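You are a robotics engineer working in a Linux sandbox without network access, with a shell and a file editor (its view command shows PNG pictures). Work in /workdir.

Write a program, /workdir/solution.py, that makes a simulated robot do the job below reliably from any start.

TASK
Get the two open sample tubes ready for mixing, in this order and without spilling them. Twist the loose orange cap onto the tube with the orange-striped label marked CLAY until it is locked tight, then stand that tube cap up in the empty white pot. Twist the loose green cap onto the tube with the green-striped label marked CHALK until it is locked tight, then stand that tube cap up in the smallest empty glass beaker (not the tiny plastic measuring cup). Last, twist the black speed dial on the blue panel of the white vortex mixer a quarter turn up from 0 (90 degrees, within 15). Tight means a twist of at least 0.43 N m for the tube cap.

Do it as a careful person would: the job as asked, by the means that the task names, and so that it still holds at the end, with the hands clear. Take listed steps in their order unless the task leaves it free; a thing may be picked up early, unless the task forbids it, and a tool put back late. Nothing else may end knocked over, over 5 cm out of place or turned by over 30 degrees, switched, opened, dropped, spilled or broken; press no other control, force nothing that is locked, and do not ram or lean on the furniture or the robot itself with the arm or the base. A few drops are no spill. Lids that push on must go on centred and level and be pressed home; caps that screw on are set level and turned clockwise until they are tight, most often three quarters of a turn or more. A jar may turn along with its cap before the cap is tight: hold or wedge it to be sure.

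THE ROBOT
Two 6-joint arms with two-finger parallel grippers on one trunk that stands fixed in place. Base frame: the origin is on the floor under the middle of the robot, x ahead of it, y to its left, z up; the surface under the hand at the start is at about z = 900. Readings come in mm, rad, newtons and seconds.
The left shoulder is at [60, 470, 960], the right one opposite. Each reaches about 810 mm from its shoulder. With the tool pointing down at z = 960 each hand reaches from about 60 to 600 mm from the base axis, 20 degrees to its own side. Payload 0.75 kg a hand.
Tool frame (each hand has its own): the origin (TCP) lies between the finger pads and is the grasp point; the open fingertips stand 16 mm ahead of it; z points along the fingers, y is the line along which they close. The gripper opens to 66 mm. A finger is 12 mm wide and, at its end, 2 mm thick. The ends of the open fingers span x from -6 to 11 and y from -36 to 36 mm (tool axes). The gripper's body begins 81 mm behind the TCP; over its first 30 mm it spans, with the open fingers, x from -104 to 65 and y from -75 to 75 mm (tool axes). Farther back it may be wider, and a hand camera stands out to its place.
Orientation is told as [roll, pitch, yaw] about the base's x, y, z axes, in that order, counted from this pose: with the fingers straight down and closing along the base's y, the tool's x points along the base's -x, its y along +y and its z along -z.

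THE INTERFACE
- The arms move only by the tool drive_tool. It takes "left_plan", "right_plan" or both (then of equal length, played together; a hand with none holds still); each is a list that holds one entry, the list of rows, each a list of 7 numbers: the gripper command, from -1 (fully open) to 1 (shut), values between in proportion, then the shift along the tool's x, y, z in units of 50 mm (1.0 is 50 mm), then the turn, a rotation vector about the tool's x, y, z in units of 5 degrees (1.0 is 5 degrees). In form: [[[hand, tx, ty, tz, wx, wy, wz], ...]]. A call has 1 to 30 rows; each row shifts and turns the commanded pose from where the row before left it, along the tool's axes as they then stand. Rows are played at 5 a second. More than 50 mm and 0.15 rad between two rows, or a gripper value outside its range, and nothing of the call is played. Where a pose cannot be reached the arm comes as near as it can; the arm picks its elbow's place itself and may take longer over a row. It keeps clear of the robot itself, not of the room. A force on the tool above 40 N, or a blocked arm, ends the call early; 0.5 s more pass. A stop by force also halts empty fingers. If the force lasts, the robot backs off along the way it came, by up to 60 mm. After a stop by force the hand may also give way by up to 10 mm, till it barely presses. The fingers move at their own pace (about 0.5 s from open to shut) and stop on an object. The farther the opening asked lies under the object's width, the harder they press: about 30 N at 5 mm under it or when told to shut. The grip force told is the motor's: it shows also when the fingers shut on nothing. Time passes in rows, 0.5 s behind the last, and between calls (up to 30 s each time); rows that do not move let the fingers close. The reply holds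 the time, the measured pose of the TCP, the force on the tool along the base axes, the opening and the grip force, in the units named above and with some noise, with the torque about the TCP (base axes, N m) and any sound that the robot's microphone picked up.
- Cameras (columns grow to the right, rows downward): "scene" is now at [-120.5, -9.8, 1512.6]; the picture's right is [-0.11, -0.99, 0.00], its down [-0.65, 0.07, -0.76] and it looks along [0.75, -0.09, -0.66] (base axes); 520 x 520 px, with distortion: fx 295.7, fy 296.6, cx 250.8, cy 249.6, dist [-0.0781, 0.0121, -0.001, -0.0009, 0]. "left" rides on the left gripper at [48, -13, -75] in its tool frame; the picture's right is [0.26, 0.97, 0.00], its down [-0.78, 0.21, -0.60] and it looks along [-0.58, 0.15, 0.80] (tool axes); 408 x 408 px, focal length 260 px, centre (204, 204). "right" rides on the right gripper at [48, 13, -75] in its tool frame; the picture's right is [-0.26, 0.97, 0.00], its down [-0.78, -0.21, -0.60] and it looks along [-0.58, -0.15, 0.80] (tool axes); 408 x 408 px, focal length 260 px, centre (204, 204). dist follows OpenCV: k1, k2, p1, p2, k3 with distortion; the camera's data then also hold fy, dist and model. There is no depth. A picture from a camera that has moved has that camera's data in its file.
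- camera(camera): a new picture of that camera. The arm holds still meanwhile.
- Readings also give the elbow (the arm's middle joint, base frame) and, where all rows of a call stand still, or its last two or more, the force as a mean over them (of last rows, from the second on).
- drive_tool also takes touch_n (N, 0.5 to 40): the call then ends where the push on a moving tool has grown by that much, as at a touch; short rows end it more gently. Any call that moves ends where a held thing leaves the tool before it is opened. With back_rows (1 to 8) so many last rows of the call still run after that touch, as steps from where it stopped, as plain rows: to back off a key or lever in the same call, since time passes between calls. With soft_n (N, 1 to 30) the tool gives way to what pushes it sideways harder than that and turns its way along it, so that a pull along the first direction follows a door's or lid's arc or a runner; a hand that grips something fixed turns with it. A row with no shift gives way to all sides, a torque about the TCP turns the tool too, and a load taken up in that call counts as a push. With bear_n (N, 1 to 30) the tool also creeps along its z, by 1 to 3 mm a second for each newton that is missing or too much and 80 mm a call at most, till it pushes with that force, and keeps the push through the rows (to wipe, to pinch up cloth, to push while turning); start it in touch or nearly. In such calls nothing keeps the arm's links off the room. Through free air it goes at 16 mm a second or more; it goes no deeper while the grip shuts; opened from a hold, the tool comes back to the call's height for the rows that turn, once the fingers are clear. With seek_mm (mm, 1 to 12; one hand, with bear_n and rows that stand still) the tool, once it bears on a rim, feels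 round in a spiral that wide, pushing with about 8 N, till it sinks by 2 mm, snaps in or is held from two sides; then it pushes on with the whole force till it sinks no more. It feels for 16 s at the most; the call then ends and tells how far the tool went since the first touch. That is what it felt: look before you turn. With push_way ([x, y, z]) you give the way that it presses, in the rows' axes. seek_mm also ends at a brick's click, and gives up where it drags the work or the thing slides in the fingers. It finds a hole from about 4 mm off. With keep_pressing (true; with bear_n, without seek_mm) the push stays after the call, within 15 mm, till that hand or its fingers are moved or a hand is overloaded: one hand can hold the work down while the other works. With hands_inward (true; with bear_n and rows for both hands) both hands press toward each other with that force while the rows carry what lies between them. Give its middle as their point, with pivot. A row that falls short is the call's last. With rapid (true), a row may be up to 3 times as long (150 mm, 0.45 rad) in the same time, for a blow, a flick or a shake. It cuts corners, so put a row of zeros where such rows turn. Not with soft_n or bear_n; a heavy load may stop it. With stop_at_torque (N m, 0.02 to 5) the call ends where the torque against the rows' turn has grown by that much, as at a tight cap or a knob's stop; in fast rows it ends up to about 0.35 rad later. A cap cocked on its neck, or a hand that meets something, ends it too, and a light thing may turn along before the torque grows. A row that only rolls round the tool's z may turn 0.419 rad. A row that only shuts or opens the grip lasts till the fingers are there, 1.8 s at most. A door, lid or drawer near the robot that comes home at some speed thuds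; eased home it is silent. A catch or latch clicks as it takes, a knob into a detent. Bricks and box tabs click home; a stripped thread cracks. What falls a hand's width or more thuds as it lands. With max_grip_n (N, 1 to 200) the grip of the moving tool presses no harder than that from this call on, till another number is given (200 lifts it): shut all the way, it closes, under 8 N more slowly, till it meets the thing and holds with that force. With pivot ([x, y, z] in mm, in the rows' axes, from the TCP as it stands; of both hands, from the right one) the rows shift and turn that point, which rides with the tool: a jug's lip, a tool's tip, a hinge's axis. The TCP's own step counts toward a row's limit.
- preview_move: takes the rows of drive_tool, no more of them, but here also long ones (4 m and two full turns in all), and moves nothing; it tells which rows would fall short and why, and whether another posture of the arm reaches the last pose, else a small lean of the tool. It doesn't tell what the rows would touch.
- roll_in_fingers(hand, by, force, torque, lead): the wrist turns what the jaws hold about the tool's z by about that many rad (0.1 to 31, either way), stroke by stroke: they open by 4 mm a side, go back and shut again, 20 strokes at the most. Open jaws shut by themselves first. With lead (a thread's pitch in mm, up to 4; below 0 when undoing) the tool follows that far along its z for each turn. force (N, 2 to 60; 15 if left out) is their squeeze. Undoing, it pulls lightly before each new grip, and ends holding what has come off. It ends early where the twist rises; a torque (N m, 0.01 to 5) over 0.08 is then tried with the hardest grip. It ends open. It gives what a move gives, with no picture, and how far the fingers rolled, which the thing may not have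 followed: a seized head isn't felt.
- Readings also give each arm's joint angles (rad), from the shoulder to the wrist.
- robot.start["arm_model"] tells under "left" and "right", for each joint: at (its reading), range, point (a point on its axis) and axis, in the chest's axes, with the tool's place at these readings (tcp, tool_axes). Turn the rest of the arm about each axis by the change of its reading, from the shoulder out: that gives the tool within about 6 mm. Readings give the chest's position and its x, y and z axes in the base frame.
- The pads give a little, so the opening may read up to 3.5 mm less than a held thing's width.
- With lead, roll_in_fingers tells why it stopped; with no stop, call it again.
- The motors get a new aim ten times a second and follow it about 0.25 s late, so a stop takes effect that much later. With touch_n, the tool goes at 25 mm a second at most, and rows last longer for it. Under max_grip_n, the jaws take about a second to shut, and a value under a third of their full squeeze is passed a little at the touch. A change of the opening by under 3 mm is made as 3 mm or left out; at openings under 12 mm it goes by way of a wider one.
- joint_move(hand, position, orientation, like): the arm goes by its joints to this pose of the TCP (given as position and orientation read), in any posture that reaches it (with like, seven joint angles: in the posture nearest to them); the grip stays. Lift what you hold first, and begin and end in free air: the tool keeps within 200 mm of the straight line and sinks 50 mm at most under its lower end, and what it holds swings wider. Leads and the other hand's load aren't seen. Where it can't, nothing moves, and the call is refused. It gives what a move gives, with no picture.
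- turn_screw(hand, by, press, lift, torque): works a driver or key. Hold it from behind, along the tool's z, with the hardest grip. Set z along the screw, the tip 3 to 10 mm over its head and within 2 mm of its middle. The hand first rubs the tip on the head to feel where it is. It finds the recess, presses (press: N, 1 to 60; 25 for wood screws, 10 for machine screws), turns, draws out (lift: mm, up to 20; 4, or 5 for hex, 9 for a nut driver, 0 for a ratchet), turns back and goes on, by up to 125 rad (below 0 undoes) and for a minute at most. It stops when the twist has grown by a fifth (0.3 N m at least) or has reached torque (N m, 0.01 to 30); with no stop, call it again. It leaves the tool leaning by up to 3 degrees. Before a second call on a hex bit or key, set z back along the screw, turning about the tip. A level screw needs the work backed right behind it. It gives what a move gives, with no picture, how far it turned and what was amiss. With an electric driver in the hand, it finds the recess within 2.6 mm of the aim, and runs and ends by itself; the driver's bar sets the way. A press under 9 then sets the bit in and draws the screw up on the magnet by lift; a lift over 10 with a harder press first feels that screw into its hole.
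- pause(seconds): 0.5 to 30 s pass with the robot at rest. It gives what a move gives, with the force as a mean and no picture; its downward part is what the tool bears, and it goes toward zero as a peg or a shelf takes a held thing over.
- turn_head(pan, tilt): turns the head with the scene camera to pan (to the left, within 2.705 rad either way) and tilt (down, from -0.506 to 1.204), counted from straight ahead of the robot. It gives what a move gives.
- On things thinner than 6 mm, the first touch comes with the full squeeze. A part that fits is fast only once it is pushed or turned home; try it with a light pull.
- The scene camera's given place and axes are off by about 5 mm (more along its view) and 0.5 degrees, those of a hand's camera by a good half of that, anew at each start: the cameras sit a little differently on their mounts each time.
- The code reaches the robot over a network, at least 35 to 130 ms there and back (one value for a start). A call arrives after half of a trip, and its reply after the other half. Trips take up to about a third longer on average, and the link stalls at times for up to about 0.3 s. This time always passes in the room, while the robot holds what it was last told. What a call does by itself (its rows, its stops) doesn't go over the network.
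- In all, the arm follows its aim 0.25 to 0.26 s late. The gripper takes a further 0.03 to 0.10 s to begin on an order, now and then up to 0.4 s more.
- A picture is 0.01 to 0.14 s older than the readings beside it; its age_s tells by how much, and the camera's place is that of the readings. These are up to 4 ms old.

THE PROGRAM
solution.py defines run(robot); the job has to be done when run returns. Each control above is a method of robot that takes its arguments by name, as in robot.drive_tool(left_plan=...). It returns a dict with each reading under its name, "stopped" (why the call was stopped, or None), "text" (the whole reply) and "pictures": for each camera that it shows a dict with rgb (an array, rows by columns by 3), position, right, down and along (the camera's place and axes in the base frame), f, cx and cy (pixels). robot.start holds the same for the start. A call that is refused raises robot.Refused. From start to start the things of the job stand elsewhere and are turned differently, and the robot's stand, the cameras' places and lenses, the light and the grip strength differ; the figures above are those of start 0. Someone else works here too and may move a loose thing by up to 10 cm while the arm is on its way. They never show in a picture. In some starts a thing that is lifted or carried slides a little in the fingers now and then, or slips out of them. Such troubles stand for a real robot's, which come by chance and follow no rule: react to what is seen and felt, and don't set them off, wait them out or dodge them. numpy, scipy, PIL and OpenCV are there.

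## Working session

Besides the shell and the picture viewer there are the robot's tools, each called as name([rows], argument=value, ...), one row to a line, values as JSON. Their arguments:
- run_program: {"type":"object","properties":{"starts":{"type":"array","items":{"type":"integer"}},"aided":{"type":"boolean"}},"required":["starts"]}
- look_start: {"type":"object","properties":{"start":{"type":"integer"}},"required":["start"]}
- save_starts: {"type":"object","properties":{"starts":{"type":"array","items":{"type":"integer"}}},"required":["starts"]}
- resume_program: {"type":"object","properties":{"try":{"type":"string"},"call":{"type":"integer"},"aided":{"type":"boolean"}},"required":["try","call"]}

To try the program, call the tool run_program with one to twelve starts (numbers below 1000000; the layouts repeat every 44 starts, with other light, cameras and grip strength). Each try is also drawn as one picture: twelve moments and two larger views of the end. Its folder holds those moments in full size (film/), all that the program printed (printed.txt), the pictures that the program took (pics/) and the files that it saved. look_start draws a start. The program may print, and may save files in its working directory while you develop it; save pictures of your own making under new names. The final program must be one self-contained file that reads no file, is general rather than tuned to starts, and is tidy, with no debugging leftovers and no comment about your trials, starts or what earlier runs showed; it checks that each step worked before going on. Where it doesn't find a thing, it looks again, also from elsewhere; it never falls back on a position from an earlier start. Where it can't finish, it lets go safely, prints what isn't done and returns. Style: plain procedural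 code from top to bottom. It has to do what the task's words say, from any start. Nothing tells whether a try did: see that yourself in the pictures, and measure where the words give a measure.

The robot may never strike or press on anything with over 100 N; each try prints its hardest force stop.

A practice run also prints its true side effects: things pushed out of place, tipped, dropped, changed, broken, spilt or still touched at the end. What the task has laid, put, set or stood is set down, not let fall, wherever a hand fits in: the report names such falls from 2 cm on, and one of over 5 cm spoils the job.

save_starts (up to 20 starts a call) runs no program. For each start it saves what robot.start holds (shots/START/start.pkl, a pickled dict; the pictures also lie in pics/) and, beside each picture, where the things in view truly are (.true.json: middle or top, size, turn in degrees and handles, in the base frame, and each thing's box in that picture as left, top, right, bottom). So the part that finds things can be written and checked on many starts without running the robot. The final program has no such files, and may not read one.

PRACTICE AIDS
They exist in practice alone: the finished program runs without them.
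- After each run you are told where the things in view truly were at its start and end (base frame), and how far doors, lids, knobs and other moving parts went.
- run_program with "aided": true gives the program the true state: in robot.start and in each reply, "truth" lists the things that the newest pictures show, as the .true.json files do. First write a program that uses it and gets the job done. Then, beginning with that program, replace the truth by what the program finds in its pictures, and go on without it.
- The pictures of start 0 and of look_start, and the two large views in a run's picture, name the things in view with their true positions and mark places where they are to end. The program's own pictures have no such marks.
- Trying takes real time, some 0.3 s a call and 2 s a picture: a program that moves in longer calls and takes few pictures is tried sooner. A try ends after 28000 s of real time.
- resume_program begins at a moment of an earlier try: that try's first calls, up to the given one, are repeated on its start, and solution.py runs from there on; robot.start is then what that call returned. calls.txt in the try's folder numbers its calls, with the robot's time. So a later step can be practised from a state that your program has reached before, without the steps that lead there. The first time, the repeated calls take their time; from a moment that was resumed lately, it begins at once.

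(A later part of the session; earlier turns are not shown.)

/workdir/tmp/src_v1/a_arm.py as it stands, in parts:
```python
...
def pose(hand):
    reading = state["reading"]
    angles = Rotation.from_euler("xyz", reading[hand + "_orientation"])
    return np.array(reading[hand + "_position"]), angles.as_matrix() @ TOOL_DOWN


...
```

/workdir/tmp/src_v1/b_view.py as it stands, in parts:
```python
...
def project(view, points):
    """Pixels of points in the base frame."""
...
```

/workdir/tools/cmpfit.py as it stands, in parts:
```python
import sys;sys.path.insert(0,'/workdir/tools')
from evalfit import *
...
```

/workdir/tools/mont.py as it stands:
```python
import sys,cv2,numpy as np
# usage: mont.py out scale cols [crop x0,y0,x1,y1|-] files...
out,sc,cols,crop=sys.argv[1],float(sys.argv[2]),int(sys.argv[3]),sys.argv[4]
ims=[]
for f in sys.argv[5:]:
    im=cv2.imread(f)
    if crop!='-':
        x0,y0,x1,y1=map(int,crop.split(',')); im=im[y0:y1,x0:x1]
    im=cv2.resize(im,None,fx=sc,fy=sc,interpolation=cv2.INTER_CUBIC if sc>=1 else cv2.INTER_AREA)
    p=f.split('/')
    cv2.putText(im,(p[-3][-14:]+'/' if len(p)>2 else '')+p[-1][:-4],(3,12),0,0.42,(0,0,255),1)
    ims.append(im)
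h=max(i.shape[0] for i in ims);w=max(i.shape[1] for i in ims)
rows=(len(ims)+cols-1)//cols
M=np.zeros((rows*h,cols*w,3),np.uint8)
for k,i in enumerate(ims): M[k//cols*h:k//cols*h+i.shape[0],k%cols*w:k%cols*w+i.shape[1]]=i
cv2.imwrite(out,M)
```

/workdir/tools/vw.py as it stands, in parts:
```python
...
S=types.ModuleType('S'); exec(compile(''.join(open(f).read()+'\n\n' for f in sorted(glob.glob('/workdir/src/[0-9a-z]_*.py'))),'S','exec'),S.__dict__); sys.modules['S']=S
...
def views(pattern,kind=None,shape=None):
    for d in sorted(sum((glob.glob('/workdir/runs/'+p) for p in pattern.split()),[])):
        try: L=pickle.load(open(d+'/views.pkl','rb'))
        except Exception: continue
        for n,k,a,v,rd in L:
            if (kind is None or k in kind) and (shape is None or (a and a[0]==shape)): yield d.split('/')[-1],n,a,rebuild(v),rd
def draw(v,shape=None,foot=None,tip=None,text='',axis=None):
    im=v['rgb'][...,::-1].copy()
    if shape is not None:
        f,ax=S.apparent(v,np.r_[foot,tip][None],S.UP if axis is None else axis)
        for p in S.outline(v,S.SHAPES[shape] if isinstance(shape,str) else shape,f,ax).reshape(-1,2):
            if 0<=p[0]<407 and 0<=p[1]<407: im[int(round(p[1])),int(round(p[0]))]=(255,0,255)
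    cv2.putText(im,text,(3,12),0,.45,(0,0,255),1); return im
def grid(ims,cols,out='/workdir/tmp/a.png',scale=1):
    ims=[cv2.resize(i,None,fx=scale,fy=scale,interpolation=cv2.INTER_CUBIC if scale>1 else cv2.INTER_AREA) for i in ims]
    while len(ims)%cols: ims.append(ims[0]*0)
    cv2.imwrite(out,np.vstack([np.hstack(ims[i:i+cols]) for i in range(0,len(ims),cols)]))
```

run_program(starts=[1001,1002,1003,1004])

```text
start 1001: the program ran to its end; ended at 1093 s after 487 calls; force stops 0; side effects: none; picture: runs/029_start1001/film.png
truly, at the start (base frame, mm): sample tube middle [422.0, -234.0, 955.0], turned 41.0 degrees; rod pot middle [520.0, -37.0, 945.0], turned -82.0 degrees; sample tube middle [381.0, 120.0, 955.0], turned -101.0 degrees; small beaker middle [673.0, 68.0, 936.0], turned -12.0 degrees; vortex speed dial middle [593.0, 158.0, 953.0], turned to 0.0 degrees (shut 0.0, open 180.0); tube cap middle [341.0, -490.0, 993.0], turned -110.0 degrees; sample tube middle [341.0, -490.0, 948.0], turned -110.0 degrees; glass beaker middle [408.0, -437.0, 945.0], turned -115.0 degrees; rubber stopper middle [403.0, -453.0, 922.0], turned -90.0 degrees; tube cap middle [350.0, 70.0, 906.0], turned -90.0 degrees; steel nut middle [369.0, -590.0, 902.0], turned -75.0 degrees; rate key middle [514.0, -507.0, 945.0], slid to -0.0 (shut 0.0, open 2.0); volume key middle [514.0, -531.0, 945.0], slid to -0.0 (shut 0.0, open 2.0); stop key middle [514.0, -555.0, 945.0], slid to -0.0 (shut 0.0, open 2.0); run key middle [514.0, -579.0, 945.0], slid to -0.0 (shut 0.0, open 2.0); syringe tip cap middle [390.0, -672.0, 908.0], turned -90.0 degrees
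truly, at the end (base frame, mm): sample tube middle [422.0, -234.0, 955.0], turned 41.0 degrees; rod pot middle [520.0, -37.0, 945.0], turned -82.0 degrees; sample tube middle [381.0, 120.0, 955.0], turned -101.0 degrees; small beaker middle [673.0, 68.0, 936.0], turned -12.0 degrees; vortex speed dial middle [593.0, 158.0, 953.0], turned to 0.0 degrees (shut 0.0, open 180.0); tube cap middle [341.0, -490.0, 993.0], turned -110.0 degrees; sample tube middle [341.0, -490.0, 948.0], turned -110.0 degrees; glass beaker middle [408.0, -437.0, 945.0], turned -115.0 degrees; rubber stopper middle [403.0, -453.0, 922.0], turned -90.0 degrees; rate key middle [514.0, -507.0, 945.0], slid to -0.0 (shut 0.0, open 2.0); steel nut middle [369.0, -590.0, 902.0], turned -75.0 degrees; stir dial middle [559.0, 370.0, 951.0], turned to 0.0 degrees (shut 0.0, open 180.0); volume key middle [514.0, -531.0, 945.0], slid to -0.0 (shut 0.0, open 2.0); heat dial middle [559.0, 470.0, 951.0], turned to 0.0 degrees (shut 0.0, open 180.0); stop key middle [514.0, -555.0, 945.0], slid to -0.0 (shut 0.0, open 2.0); run key middle [514.0, -579.0, 945.0], slid to -0.0 (shut 0.0, open 2.0)
truly, parts that move: vortex speed dial turns from 0 (shut) to 180 (open) degrees: 0 at the start, 0 to 0 on the way, 0 at the end; rate key slides from 0 (shut) to 2 (open) mm: -0 at the start, -0 to -0 on the way, -0 at the end; volume key slides from 0 (shut) to 2 (open) mm: -0 at the start, -0 to -0 on the way, -0 at the end; stop key slides from 0 (shut) to 2 (open) mm: -0 at the start, -0 to -0 on the way, -0 at the end; run key slides from 0 (shut) to 2 (open) mm: -0 at the start, -0 to -0 on the way, -0 at the end; stir dial turns from 0 (shut) to 180 (open) degrees: 0 at the start, 0 to 0 on the way,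 0 at the end; heat dial turns from 0 (shut) to 180 (open) degrees: 0 at the start, 0 to 0 on the way, 0 at the end; dial turns from 0 (shut) to 355 (open) degrees: 0 at the start, 0 to 0 on the way, 0 at the end
screw_on can't find the CLAY tube and the CHALK tube
screw_on can't find the CLAY tube and the CHALK tube
screw_on the CLAY tube isn't where it was
screw_on the CLAY tube isn't where it was
screw_on can't find the CLAY tube
Not done: the orange cap isn't tight on the CLAY tube; the CLAY tube doesn't stand in the pot; the green cap isn't tight on the CHALK tube; the CHALK tube doesn't stand in the beaker; the dial isn't set

start 1002: the program ran to its end; ended at 996 s after 473 calls; force stops 0; side effects: spilled 24 ml or g; something was spilt; picture: runs/029_start1002/film.png
truly, at the start (base frame, mm): sample tube middle [344.0, -165.0, 955.0], turned -5.0 degrees; rod pot middle [643.0, -142.0, 945.0], turned -149.0 degrees; sample tube middle [447.0, 51.0, 955.0], turned 110.0 degrees; small beaker middle [595.0, -13.0, 936.0], turned 98.0 degrees; vortex speed dial middle [593.0, 158.0, 953.0], turned to 0.0 degrees (shut 0.0, open 180.0); tube cap middle [350.0, -90.0, 906.0], turned -90.0 degrees; tube cap middle [350.0, 70.0, 906.0], turned -90.0 degrees; measuring cup middle [542.0, -295.0, 919.0], turned -90.0 degrees; tube cap middle [341.0, -490.0, 993.0], turned -110.0 degrees; glass beaker middle [408.0, -437.0, 945.0], turned -115.0 degrees; stir dial middle [559.0, 370.0, 951.0], turned to 0.0 degrees (shut 0.0, open 180.0)
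truly, at the end (base frame, mm): sample tube middle [343.0, -229.0, 914.0], turned 5.0 degrees; rod pot middle [643.0, -142.0, 945.0], turned -149.0 degrees; sample tube middle [447.0, 51.0, 955.0], turned 110.0 degrees; small beaker middle [595.0, -13.0, 936.0], turned 98.0 degrees; vortex speed dial middle [593.0, 158.0, 953.0], turned to 0.0 degrees (shut 0.0, open 180.0); tube cap middle [341.0, -490.0, 993.0], turned -110.0 degrees; sample tube middle [341.0, -490.0, 948.0], turned -110.0 degrees; glass beaker middle [408.0, -437.0, 945.0], turned -115.0 degrees; rubber stopper middle [403.0, -454.0, 922.0], turned -90.0 degrees; rate key middle [514.0, -507.0, 945.0], slid to -0.0 (shut 0.0, open 2.0); steel nut middle [369.0, -590.0, 902.0], turned -75.0 degrees; stir dial middle [559.0, 370.0, 951.0], turned to 0.0 degrees (shut 0.0, open 180.0); volume key middle [514.0, -531.0, 945.0], slid to -0.0 (shut 0.0, open 2.0); heat dial middle [559.0, 470.0, 951.0], turned to 0.0 degrees (shut 0.0, open 180.0); stop key middle [514.0, -555.0, 945.0], slid to -0.0 (shut 0.0, open 2.0); run key middle [514.0, -579.0, 945.0], slid to -0.0 (shut 0.0, open 2.0)
truly, parts that move: vortex speed dial turns from 0 (shut) to 180 (open) degrees: 0 at the start, 0 to 0 on the way, 0 at the end; stir dial turns from 0 (shut) to 180 (open) degrees: 0 at the start, 0 to 0 on the way, 0 at the end; heat dial turns from 0 (shut) to 180 (open) degrees: 0 at the start, 0 to 0 on the way, 0 at the end; rate key slides from 0 (shut) to 2 (open) mm: -0 at the start, -0 to -0 on the way, -0 at the end; volume key slides from 0 (shut) to 2 (open) mm: -0 at the start, -0 to -0 on the way, -0 at the end; stop key slides from 0 (shut) to 2 (open) mm: -0 at the start, -0 to -0 on the way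, -0 at the end; run key slides from 0 (shut) to 2 (open) mm: -0 at the start, -0 to -0 on the way, -0 at the end; dial turns from 0 (shut) to 355 (open) degrees: 0 at the start, 0 to 0 on the way, 0 at the end
screw_on can't make out the cap from below
screw_on the left hand didn't get hold of the CLAY tube
screw_on can't find the CLAY tube
screw_on can't find the CLAY tube
screw_on can't find the CLAY tube
Not done: the orange cap isn't tight on the CLAY tube; the CLAY tube doesn't stand in the pot; the green cap isn't tight on the CHALK tube; the CHALK tube doesn't stand in the beaker; the dial isn't set

start 1003: the program ran to its end; ended at 1510 s after 707 calls; force stops 0; side effects: spilled 24 ml or g; something was spilt; picture: runs/029_start1003/film.png
truly, at the start (base frame, mm): sample tube middle [503.0, -167.0, 955.0], turned -167.0 degrees; rod pot middle [631.0, -251.0, 945.0], turned 159.0 degrees; sample tube middle [452.0, -104.0, 955.0], turned -106.0 degrees; small beaker middle [657.0, -160.0, 936.0], turned -100.0 degrees; vortex speed dial middle [593.0, 58.0, 953.0], turned to 0.0 degrees (shut 0.0, open 180.0); tube cap middle [350.0, -190.0, 906.0], turned -90.0 degrees; tube cap middle [350.0, -30.0, 906.0], turned -90.0 degrees; heat dial middle [559.0, 370.0, 951.0], turned to 0.0 degrees (shut 0.0, open 180.0); beaker with blue crystals middle [580.0, 485.0, 947.0], turned -90.0 degrees; large beaker middle [595.0, 590.0, 956.0], turned -90.0 degrees; stir dial middle [559.0, 270.0, 951.0], turned to 0.0 degrees (shut 0.0, open 180.0); measuring cup middle [542.0, -395.0, 919.0], turned -90.0 degrees; glass beaker middle [408.0, -537.0, 945.0], turned -115.0 degrees; tube cap middle [341.0, -590.0, 993.0], turned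 -110.0 degrees
truly, at the end (base frame, mm): sample tube middle [631.0, -251.0, 959.0], turned 179.0 degrees; rod pot middle [631.0, -251.0, 945.0], turned 159.0 degrees; sample tube middle [459.0, -196.0, 914.0], turned -164.0 degrees; small beaker middle [657.0, -160.0, 936.0], turned -100.0 degrees; vortex speed dial middle [593.0, 58.0, 953.0], turned to 0.0 degrees (shut 0.0, open 180.0); tube cap middle [341.0, -590.0, 993.0], turned -110.0 degrees; sample tube middle [341.0, -590.0, 948.0], turned -110.0 degrees; glass beaker middle [408.0, -537.0, 945.0], turned -115.0 degrees; rubber stopper middle [403.0, -554.0, 922.0], turned -90.0 degrees; heat dial middle [559.0, 370.0, 951.0], turned to 0.0 degrees (shut 0.0, open 180.0); measuring cup middle [542.0, -395.0, 919.0], turned -90.0 degrees; stir dial middle [559.0, 270.0, 951.0], turned to 0.0 degrees (shut 0.0, open 180.0); beaker with blue crystals middle [580.0, 485.0, 947.0], turned -90.0 degrees; rate key middle [514.0, -607.0, 945.0], slid to -0.0 (shut 0.0, open 2.0); volume key middle [514.0, -631.0, 945.0], slid to -0.0 (shut 0.0, open 2.0); tube cap middle [631.0, -251.0, 1011.0], turned 118.0 degrees
truly, parts that move: vortex speed dial turns from 0 (shut) to 180 (open) degrees: 0 at the start, 0 to 0 on the way, 0 at the end; heat dial turns from 0 (shut) to 180 (open) degrees: 0 at the start, 0 to 0 on the way, 0 at the end; stir dial turns from 0 (shut) to 180 (open) degrees: 0 at the start, 0 to 0 on the way, 0 at the end; rate key slides from 0 (shut) to 2 (open) mm: -0 at the start, -0 to -0 on the way, -0 at the end; volume key slides from 0 (shut) to 2 (open) mm: -0 at the start, -0 to -0 on the way, -0 at the end; stop key slides from 0 (shut) to 2 (open) mm: -0 at the start, -0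 to -0 on the way, -0 at the end; dial turns from 0 (shut) to 355 (open) degrees: 0 at the start, 0 to 0 on the way, 0 at the end; vortex cup slides from 0 (shut) to 4 (open) mm: -0 at the start, -0 to -0 on the way, -0 at the end
screw_on the left hand didn't get hold of the CHALK tube
screw_on can't find the CHALK tube
screw_on can't find the CHALK tube
screw_on can't find the CHALK tube
screw_on can't find the CHALK tube
Not done: the green cap isn't tight on the CHALK tube; the CHALK tube doesn't stand in the beaker; the dial isn't set

start 1004: the program ran to its end; ended at 1237 s after 635 calls; force stops 0; side effects: none; picture: runs/029_start1004/film.png
truly, at the start (base frame, mm): sample tube middle [383.0, -246.0, 955.0], turned 52.0 degrees; rod pot middle [579.0, -197.0, 945.0], turned 79.0 degrees; sample tube middle [470.0, 232.0, 955.0], turned -127.0 degrees; small beaker middle [596.0, 50.0, 936.0], turned 125.0 degrees; vortex speed dial middle [593.0, 158.0, 953.0], turned to 0.0 degrees (shut 0.0, open 180.0); tube cap middle [350.0, -90.0, 906.0], turned -90.0 degrees; tube cap middle [350.0, 70.0, 906.0], turned -90.0 degrees; tube cap middle [341.0, -490.0, 993.0], turned -110.0 degrees; measuring cup middle [542.0, -295.0, 919.0], turned -90.0 degrees; glass beaker middle [408.0, -437.0, 945.0], turned -115.0 degrees; sample tube middle [341.0, -490.0, 948.0], turned -110.0 degrees; stir dial middle [559.0, 370.0, 951.0], turned to 0.0 degrees (shut 0.0, open 180.0); vortex cup middle [673.0, 180.0, 994.0], slid to -0.0 (shut 0.0, open 4.0)
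truly, at the end (base frame, mm): sample tube middle [383.0, -246.0, 955.0], turned 52.0 degrees; rod pot middle [579.0, -197.0, 945.0], turned 79.0 degrees; sample tube middle [470.0, 232.0, 955.0], turned -127.0 degrees; small beaker middle [596.0, 50.0, 936.0], turned 125.0 degrees; vortex speed dial middle [593.0, 158.0, 953.0], turned to 0.0 degrees (shut 0.0, open 180.0); tube cap middle [341.0, -490.0, 993.0], turned -110.0 degrees; sample tube middle [341.0, -490.0, 948.0], turned -110.0 degrees; glass beaker middle [408.0, -437.0, 945.0], turned -115.0 degrees; rubber stopper middle [403.0, -454.0, 922.0], turned -90.0 degrees; rate key middle [514.0, -507.0, 945.0], slid to -0.0 (shut 0.0, open 2.0); steel nut middle [369.0, -590.0, 902.0], turned -75.0 degrees; stir dial middle [559.0, 370.0, 951.0], turned to 0.0 degrees (shut 0.0, open 180.0); volume key middle [514.0, -531.0, 945.0], slid to -0.0 (shut 0.0, open 2.0); heat dial middle [559.0, 470.0, 951.0], turned to 0.0 degrees (shut 0.0, open 180.0); stop key middle [514.0, -555.0, 945.0], slid to -0.0 (shut 0.0, open 2.0); run key middle [514.0, -579.0, 945.0], slid to -0.0 (shut 0.0, open 2.0)
truly, parts that move: vortex speed dial turns from 0 (shut) to 180 (open) degrees: 0 at the start, 0 to 0 on the way, 0 at the end; stir dial turns from 0 (shut) to 180 (open) degrees: 0 at the start, 0 to 0 on the way, 0 at the end; vortex cup slides from 0 (shut) to 4 (open) mm: -0 at the start, -0 to -0 on the way, -0 at the end; heat dial turns from 0 (shut) to 180 (open) degrees: 0 at the start, 0 to 0 on the way, 0 at the end; volume key slides from 0 (shut) to 2 (open) mm: -0 at the start, -0 to -0 on the way, -0 at the end; stop key slides from 0 (shut) to 2 (open) mm: -0 at the start, -0 to -0 on the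 way, -0 at the end; run key slides from 0 (shut) to 2 (open) mm: -0 at the start, -0 to -0 on the way, -0 at the end; rate key slides from 0 (shut) to 2 (open) mm: -0 at the start, -0 to -0 on the way, -0 at the end
screw_on can't find the CLAY tube and the CHALK tube
screw_on can't find the CLAY tube and the CHALK tube
screw_on can't find the CLAY tube and the CHALK tube
screw_on can't find the CLAY tube and the CHALK tube
screw_on can't find the CLAY tube and the CHALK tube
Not done: the orange cap isn't tight on the CLAY tube; the CLAY tube doesn't stand in the pot; the green cap isn't tight on the CHALK tube; the CHALK tube doesn't stand in the beaker; the dial isn't set
```

```bash
cd /workdir/runs; for s in 1001 1004; do echo == $s; grep -E "lead tube|confirm.* tube|lid|TROUBLE|measure" 029_start$s/dbg.txt | cut -c1-110 | head -14; done; echo == 1002; grep -E "measure|grip|TROUBLE|offset|stances|reply" 029_start1002/dbg.txt | cut -c1-140 | head -24; echo == 1003;  grep -E "measure|grip|TROUBLE|offset|stances|reply|down|run|tight|enter" 029_start1003/dbg.txt | cut -c1-140 | head -60
```

```text
== 1001
11/19 lid [0.,0.]
11/19 lead tube 0.71 [431.,-235.,900.]
15/32 confirm#2 tube  0.58 [425.1,-237.4,903.8] [-0.022,-0.026] 0.00
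15/32 lid [-0.004,-0.009]
15/32 lead tube 0.69 [391.,120.,900.]
20/39 confirm#3 tube  0.35 [363.4,89.2,902.7] [0.072,-0.055] -0.01
20/39 lid [-0.002,-0.005]
20/39 lead tube 0.52 [347.,-490.,900.]
25/46 confirm#4 tube  0.40 [330.3,-494.5,901.4] [-0.033,0.043] -0.02
25/46 lid [-0.5,0.4]
25/46 lead tube 0.44 [691.,102.5,900.]
30/58 confirm#5 tube  0.33 [665.1,108.8,901.] [0.078,-0.047] 0.00
30/58 lid [-0.002,-0.011]
30/58 lead tube 0.39 [631.,110.,900.]
== 1004
11/19 lid [0.,0.]
11/19 lead tube 0.72 [381.,-240.,900.]
15/32 confirm#2 tube  0.64 [370.,-245.7,904.3] [0.02,0.029] -0.00
15/32 lid [0.001,-0.011]
15/32 lead tube 0.67 [473.,245.,900.]
20/38 confirm#3 tube  0.31 [494.3,216.8,903.] [-0.117,-0.041] -0.01
20/38 lid [0.001,-0.017]
20/38 lead tube 0.65 [337.,-482.5,900.]
25/45 confirm#4 tube  0.39 [322.,-489.5,901.6] [0.011,0.071] -0.03
25/45 lid [-0.5,0.3]
25/45 lead tube 0.42 [441.,-267.5,900.]
29/51 confirm#5 tube  0.20 [477.,-275.2,902.5] [-0.018,0.048] 0.00
29/51 lid [0.009,-0.028]
29/51 lead tube 0.42 [545.,-227.5,900.]
== 1002
26/67 stances None ((left 0.00 0.08 0.00) (right 0.00 1.57 2.00))
29/70 measure#6 tube  0.65 [334.2,-175.6,904.6] [0.02,0.023] [340.,-170.,903.]
33/80 measure#7 cap  0.93 [353.5,-97.2,898.1] [0.028,0.016] [344.,-95.,898.5]
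35/82 measure#8 cap  0.93 [354.5,-96.5,898.6] [0.031,-0.015] [353.5,-97.2,898.1]
37/86 grip orange cap right 33.70
46/106 measure#9 cap from below  0.73 [340.9,-167.6,1046.9] [-0.02,0.049] [340.,-170.,1045.]
47/106 measure#10 side of tube  0.33 [342.7,-164.,902.3] [0.002,0.014] [337.9,-168.8,904.]
49/110 measure#11 side of tube  0.47 [348.3,-160.5,903.] [-0.007,0.028] [342.7,-164.,902.3]
51/114 grip CLAY tube 25.60
54/115 measure#12 rim  0.44 [351.8,-166.9,902.7] [-0.037,-0.058] [348.3,-160.5,903.]
55/115 measure#13 cap from below  0.36 [358.6,-179.4,1025.5] [-0.048,-0.022] [354.2,-168.4,1024.1]
55/115 offset [5.5,-13.6,12.3] [-0.036,-0.011,0.001] [333.6,-176.,1045.] 33.70
57/119 measure#14 cap from below  0.20 [350.9,-168.6,1023.1] [0.001,0.022] [353.5,-168.4,1022.5]
72/150 TROUBLE screw_on can't make out the cap from below
77/156 stances None ((left 0.00 0.08 0.00) (right 0.00 1.57 2.00))
80/160 measure#16 tube  0.63 [334.9,-177.1,904.5] [0.014,0.027] [340.,-170.,903.]
84/169 measure#17 cap  0.93 [355.3,-95.2,898.2] [0.04,0.019] [344.,-95.,898.5]
86/172 measure#18 cap  0.94 [355.6,-95.7,898.7] [0.036,0.007] [355.3,-95.2,898.2]
88/175 grip orange cap right 34.20
96/194 measure#19 cap from below  0.71 [338.4,-169.4,1047.1] [-0.019,0.031] [340.,-170.,1045.]
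97/194 measure#20 side of tube  0.35 [330.9,-178.1,904.4] [0.025,0.003] [336.3,-170.7,904.]
99/198 measure#21 side of tube  0.32 [326.9,-179.1,903.4] [-0.031,0.064] [330.9,-178.1,904.4]
101/202 grip CLAY tube 0.00
116/230 TROUBLE screw_on the left hand didn't get hold of the CLAY tube
== 1003
24/54 stances (CLAY tube (right 0.55 0.90 3.14) [325.,-100.,900.]) ((left 0.00 0.08 0.00) (right 0.00 1.57 0.00))
27/62 measure#6 tube  0.59 [496.2,-165.1,900.4] [0.011,0.001] [510.,-160.,903.]
29/64 measure#7 tube  0.49 [500.8,-170.8,902.7] [-0.026,-0.022] [496.2,-165.1,900.4]
31/69 grip CLAY tube right 27.90
38/77 down [2.,1.3,-0.6]
44/87 stances None ((left 0.00 0.08 0.00) (right 0.00 1.57 -0.50))
47/92 measure#9 tube  0.59 [317.2,-115.2,902.1] [0.002,-0.016] [325.,-100.,903.]
51/99 measure#10 cap  0.94 [349.4,-195.,897.7] [0.009,-0.002] [354.,-182.5,898.5]
53/102 measure#11 cap  0.94 [350.1,-193.9,897.5] [0.01,0.007] [349.4,-195.,897.7]
55/106 grip orange cap right 34.20
63/123 measure#12 cap from below  0.67 [310.2,-114.1,1052.3] [0.012,0.009] [325.,-100.,1045.]
64/123 measure#13 side of tube  0.53 [314.4,-112.8,905.6] [0.029,-0.011] [309.5,-113.3,904.]
66/127 measure#14 side of tube  0.57 [311.8,-110.,904.7] [0.017,0.] [314.4,-112.8,905.6]
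69/131 grip CLAY tube 24.00
71/132 measure#15 rim  0.61 [311.4,-109.3,905.6] [0.028,0.02] [311.8,-110.,904.7]
72/132 measure#16 cap from below  0.52 [310.2,-113.4,1028.8] [-0.018,0.031] [310.5,-108.1,1027.5]
72/132 offset [-2.,-6.3,13.2] [-0.011,-0.046,-0.] [316.9,-115.9,1041.8] 34.20
74/136 measure#17 cap from below  0.68 [312.2,-110.4,1024.7] [0.,0.015] [310.6,-109.3,1023.6]
74/136 offset [0.9,-2.2,9.2] [0.005,-0.027,0.] [319.,-110.8,1036.7] 34.20
76/138 measure#18 cap from below  0.66 [312.5,-107.4,1019.] [0.007,0.02] [311.7,-106.9,1018.3]
76/138 offset [1.1,1.,3.5] [-0.,-0.021,0.] [319.3,-107.3,1030.3] 34.20
78/141 measure#19 cap from below  0.63 [310.7,-107.9,1016.9] [0.,0.021] [310.5,-108.2,1017.2]
78/141 offset [-0.7,0.2,1.4] [-0.001,-0.028,0.] [318.1,-108.4,1028.5] 34.20
80/144 measure#20 cap from below  0.43 [310.3,-109.7,1009.8] [-0.009,-0.053] [309.4,-108.1,1008.3]
80/144 offset [1.6,-1.9,-5.7] [0.073,-0.037,-0.001] [317.7,-108.6,1019.9] 34.20
81/144 reply drive_tool stopped in row 26 (right hand): the torque grew by the amount asked; the commanded pose is stopped in row 26 (right 
81/151 run stopped in row 26 (right hand): the torque grew by the amount asked; the commanded pose is 1.68 -0.34 [315.9,-107.3,1017.] 34.20
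87/157 tight 1.76 0.62 34.20 21.00 [315.4,-106.6,1016.7]
100/186 stances None ((right -0.30 0.70 3.14) 106 (right -0.30 0.70 3.14))
103/194 measure#22 pot  0.89 [631.3,-255.3,904.5] [0.006,-0.023] [638.,-245.,903.]
105/197 measure#23 pot  0.83 [631.5,-255.,905.2] [0.005,-0.015] [631.3,-255.3,904.5]
109/204 measure#24 capped tube  0.69 [323.2,-101.4,898.] [0.027,-0.028] [325.,-100.,903.]
111/207 measure#25 capped tube  0.82 [320.3,-102.3,895.] [0.025,-0.009] [323.2,-101.4,898.]
113/212 grip CLAY tube right 32.70
118/222 entered [-0.5,0.8,-32.2]
125/229 down [1.7,0.7,-12.3]
128/232 measure#27 pot  0.68 [629.8,-255.6,903.8] [0.017,-0.005] [631.5,-255.,905.2]
128/232 measure#28 cap  0.50 [626.9,-256.9,1010.7] [0.019,-0.011] [631.5,-255.,1010.7]
133/242 stances (CHALK tube (right 0.30 0.90 3.14) [450.,-125.,900.]) ((left 0.00 0.08 0.00) (right 0.00 1.57 0.00))
136/250 measure#30 tube  0.61 [446.9,-113.3,905.9] [-0.025,-0.007] [458.,-97.5,903.]
138/253 measure#31 tube  0.66 [448.7,-112.1,906.2] [-0.041,-0.005] [446.9,-113.3,905.9]
141/258 grip CHALK tube right 27.90
147/264 down [0.4,0.8,-0.]
153/274 stances None ((left 0.00 0.08 0.00) (right 0.00 1.57 0.00))
156/279 measure#33 tube  0.57 [430.6,-141.4,905.4] [-0.009,0.027] [450.,-125.,903.]
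160/286 measure#34 cap  0.93 [347.2,-37.4,897.5] [0.005,0.02] [354.,-25.,898.5]
162/289 measure#35 cap  0.94 [349.8,-35.3,897.5] [0.009,0.03] [347.2,-37.4,897.5]
168/296 grip green cap right 34.20
177/314 measure#36 cap from below  0.62 [424.,-138.9,1053.8] [-0.004,0.046] [450.,-125.,1045.]
178/314 measure#37 side of tube  0.36 [416.3,-143.7,903.9] [0.011,0.02] [420.8,-139.2,904.]
180/319 measure#38 side of tube  0.33 [409.6,-143.5,904.3] [0.007,-0.026] [416.3,-143.7,903.9]
183/323 grip CHALK tube 0.00
194/345 down [0.1,-0.1,-0.3]
197/349 TROUBLE screw_on the left hand didn't get hold of the CHALK tube
321/630 TROUBLE screw_on can't find the CHALK tube
442/923 TROUBLE screw_on can't find the CHALK tube
572/1199 TROUBLE screw_on can't find the CHALK tube
705/1502 TROUBLE screw_on can't find the CHALK tube
```

```bash
cd /workdir; r=runs/029_start; python3 tools/mont.py tmp/a.png 1 4 - ${r}1001/dbg/3.png ${r}1004/dbg/3.png ${r}1002/dbg/{10,11,12,13,20,21}.png ${r}1003/dbg/{37,38,20,28}.png; ls -la --time-style=full-iso ${r}100*/printed.txt | awk '{print $7,$9}'
```

```text
13:02:33.625335346 runs/029_start1001/printed.txt
13:06:13.001333213 runs/029_start1002/printed.txt
13:26:42.233321264 runs/029_start1003/printed.txt
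13:07:46.405332305 runs/029_start1004/printed.txt
```

View /workdir/tmp/a.png

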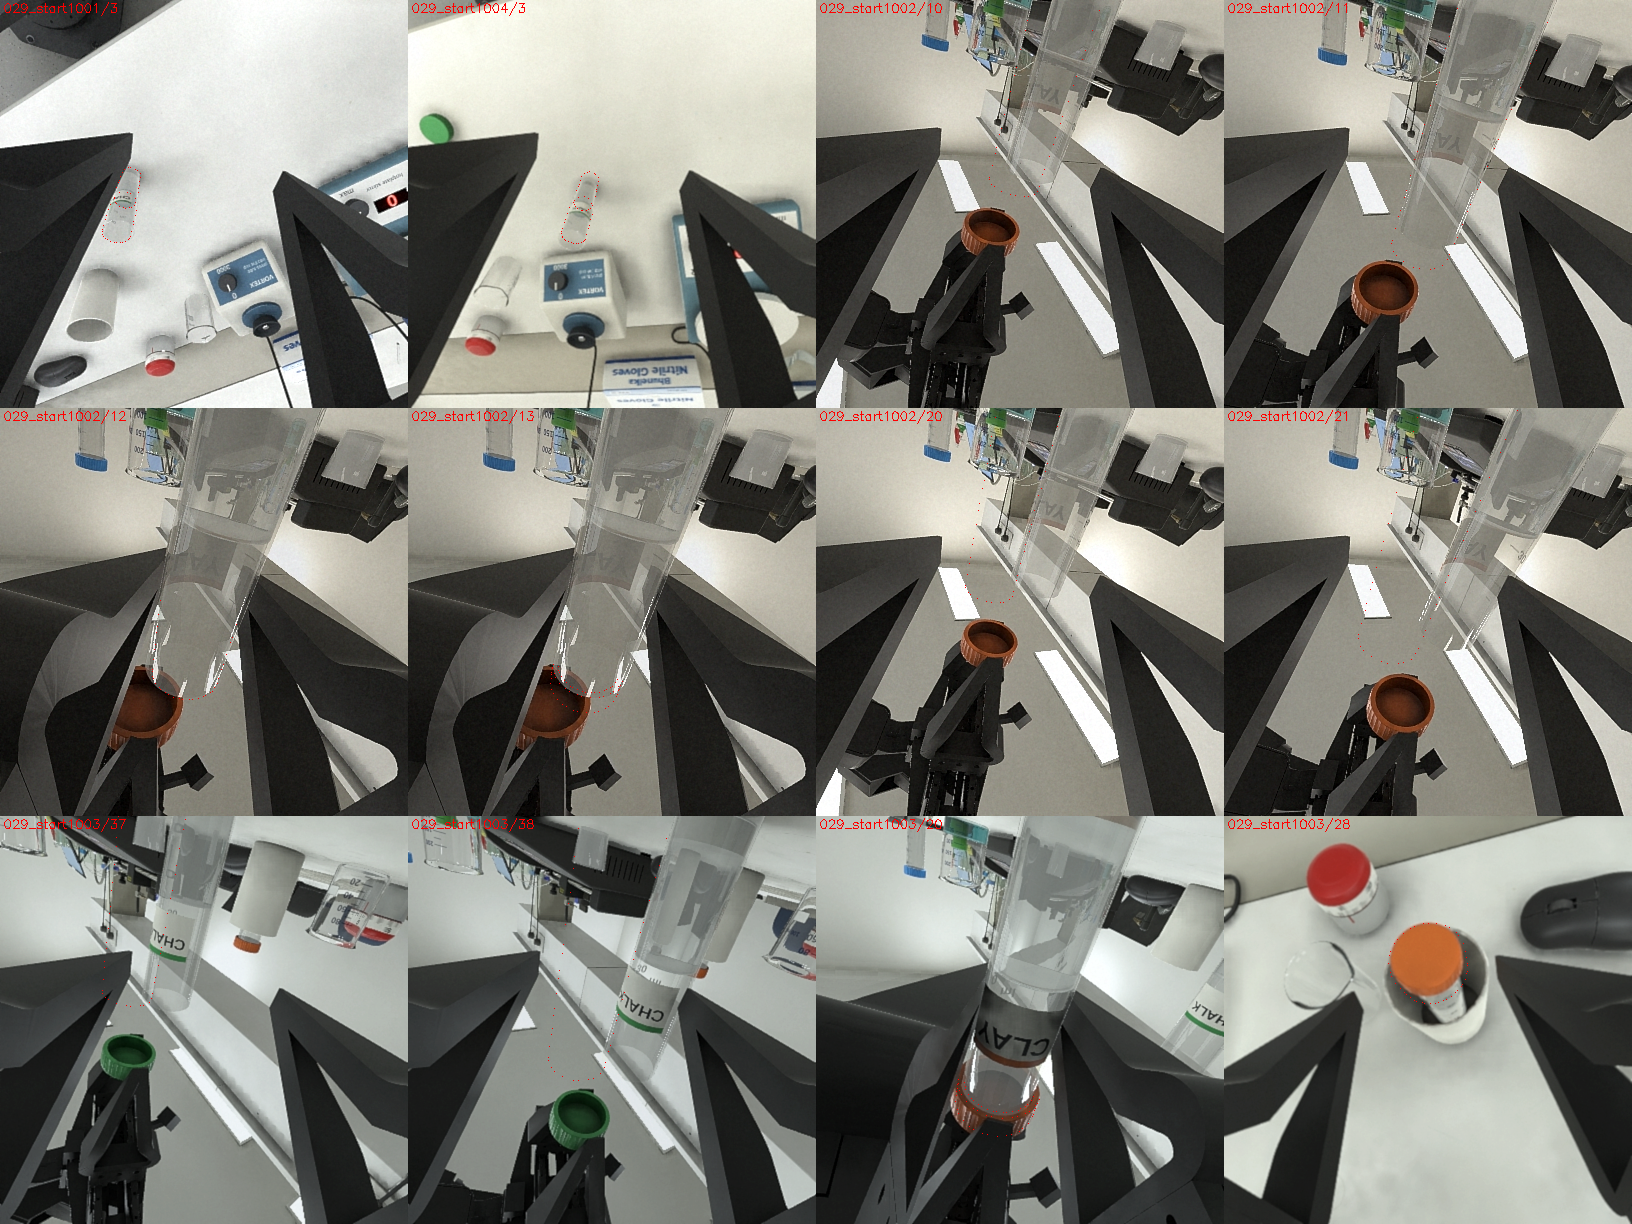

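```bash
cd /workdir; python3 - <<'E'
import sys; sys.path.insert(0,'/workdir/tools')
from vw import *
ims=[]
for d,n,a,v,rd in views('029_start1002 029_start1003 028*',kind=('measure',),shape='tube'):
    h=min(S.HANDS,key=lambda h:np.linalg.norm(v['pivot']-rd[h+'_position']))
    print(d,n,h,a[1],a[2],np.degrees(a[3]),'tcp',v['pivot'],'cam',v['place'],np.round(rd[h+'_orientation'],2).tolist())
    im=draw(v,'tube',a[2],a[3]); c=S.project(v,a[2]+[0,0,60]).astype(int); x,y=np.clip(c-70,0,408-140)
    im=cv2.resize(im[y:y+140,x:x+140],None,fx=2.4,fy=2.4,interpolation=cv2.INTER_CUBIC); cv2.putText(im,d[-4:]+'/%d'%n,(3,14),0,.5,(0,0,255),1); ims.append(im)
grid(ims,5)
E
```

```text
028_start42 6 right 0.5474815204432115 [ 367.6 -193.   902.1] [0.2 2.5] tcp [ 302.4 -249.9 1080.2] cam [ 257.9 -273.6 1155.2] [-0.0, -0.01, 0.74]
028_start42 17 right 0.3409489435380343 [ 334.9 -423.8  904.2] [-1.   4.6] tcp [ 241.  -357.3 1069.4] cam [ 200.7 -339.7 1149. ] [-0.01, 1.07, 2.44]
028_start42 20 right 0.48536732238099434 [ 378.2 -185.3  903.3] [0.4 2.3] tcp [ 315.5 -240.8 1081.7] cam [ 271.5 -264.1 1157. ] [0.0, 0.0, 0.73]
028_start42 38 left 0.5973000021033795 [409.1 172.4 902.2] [ 0.1 -3.1] tcp [ 338.6  231.8 1079. ] cam [ 290.9  253.6 1151.6] [0.0, -0.01, -0.72]
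029_start1002 6 right 0.6456249825514577 [ 334.2 -175.6  904.6] [1.1 1.3] tcp [ 279.7 -232.8 1082.2] cam [ 234.3 -259.3 1154.7] [-0.0, -0.01, 0.82]
029_start1002 16 right 0.629063953756307 [ 334.9 -177.1  904.5] [0.8 1.6] tcp [ 279.6 -234.2 1081.6] cam [ 234.4 -260.5 1154.2] [0.0, -0.01, 0.82]
029_start1003 6 right 0.5939946799502982 [ 496.2 -165.1  900.4] [0.6 0.1] tcp [ 470.6 -243.7 1110.3] cam [ 481.1 -255.3 1203.3] [-0.01, 0.67, -1.99]
029_start1003 7 right 0.48822293202365546 [ 500.8 -170.8  902.7] [-1.5 -1.3] tcp [ 479.9 -206.9 1047.5] cam [ 489.6 -217.1 1140.6] [0.01, 0.66, -1.98]
029_start1003 9 right 0.5946329738907067 [ 317.2 -115.2  902.1] [ 0.1 -0.9] tcp [ 271.7 -171.8 1082.8] cam [ 228.2 -208.2 1158.7] [0.0, -0.01, 0.95]
029_start1003 30 right 0.6058813952787249 [ 446.9 -113.3  905.9] [-1.4 -0.4] tcp [ 411.5 -177.8 1112.3] cam [ 419.9 -190.8 1204.5] [0.0, 0.68, -2.09]
029_start1003 31 right 0.6629087449842925 [ 448.7 -112.1  906.2] [-2.3 -0.3] tcp [ 425.2 -150.7 1053.9] cam [ 434.7 -164.6 1146.6] [-0.02, 0.68, -2.11]
029_start1003 33 right 0.5723295373751253 [ 430.6 -141.4  905.4] [-0.5  1.5] tcp [ 381.4 -183.  1080.6] cam [ 331.2 -208.4 1156.5] [-0.0, -0.0, 0.72]
```

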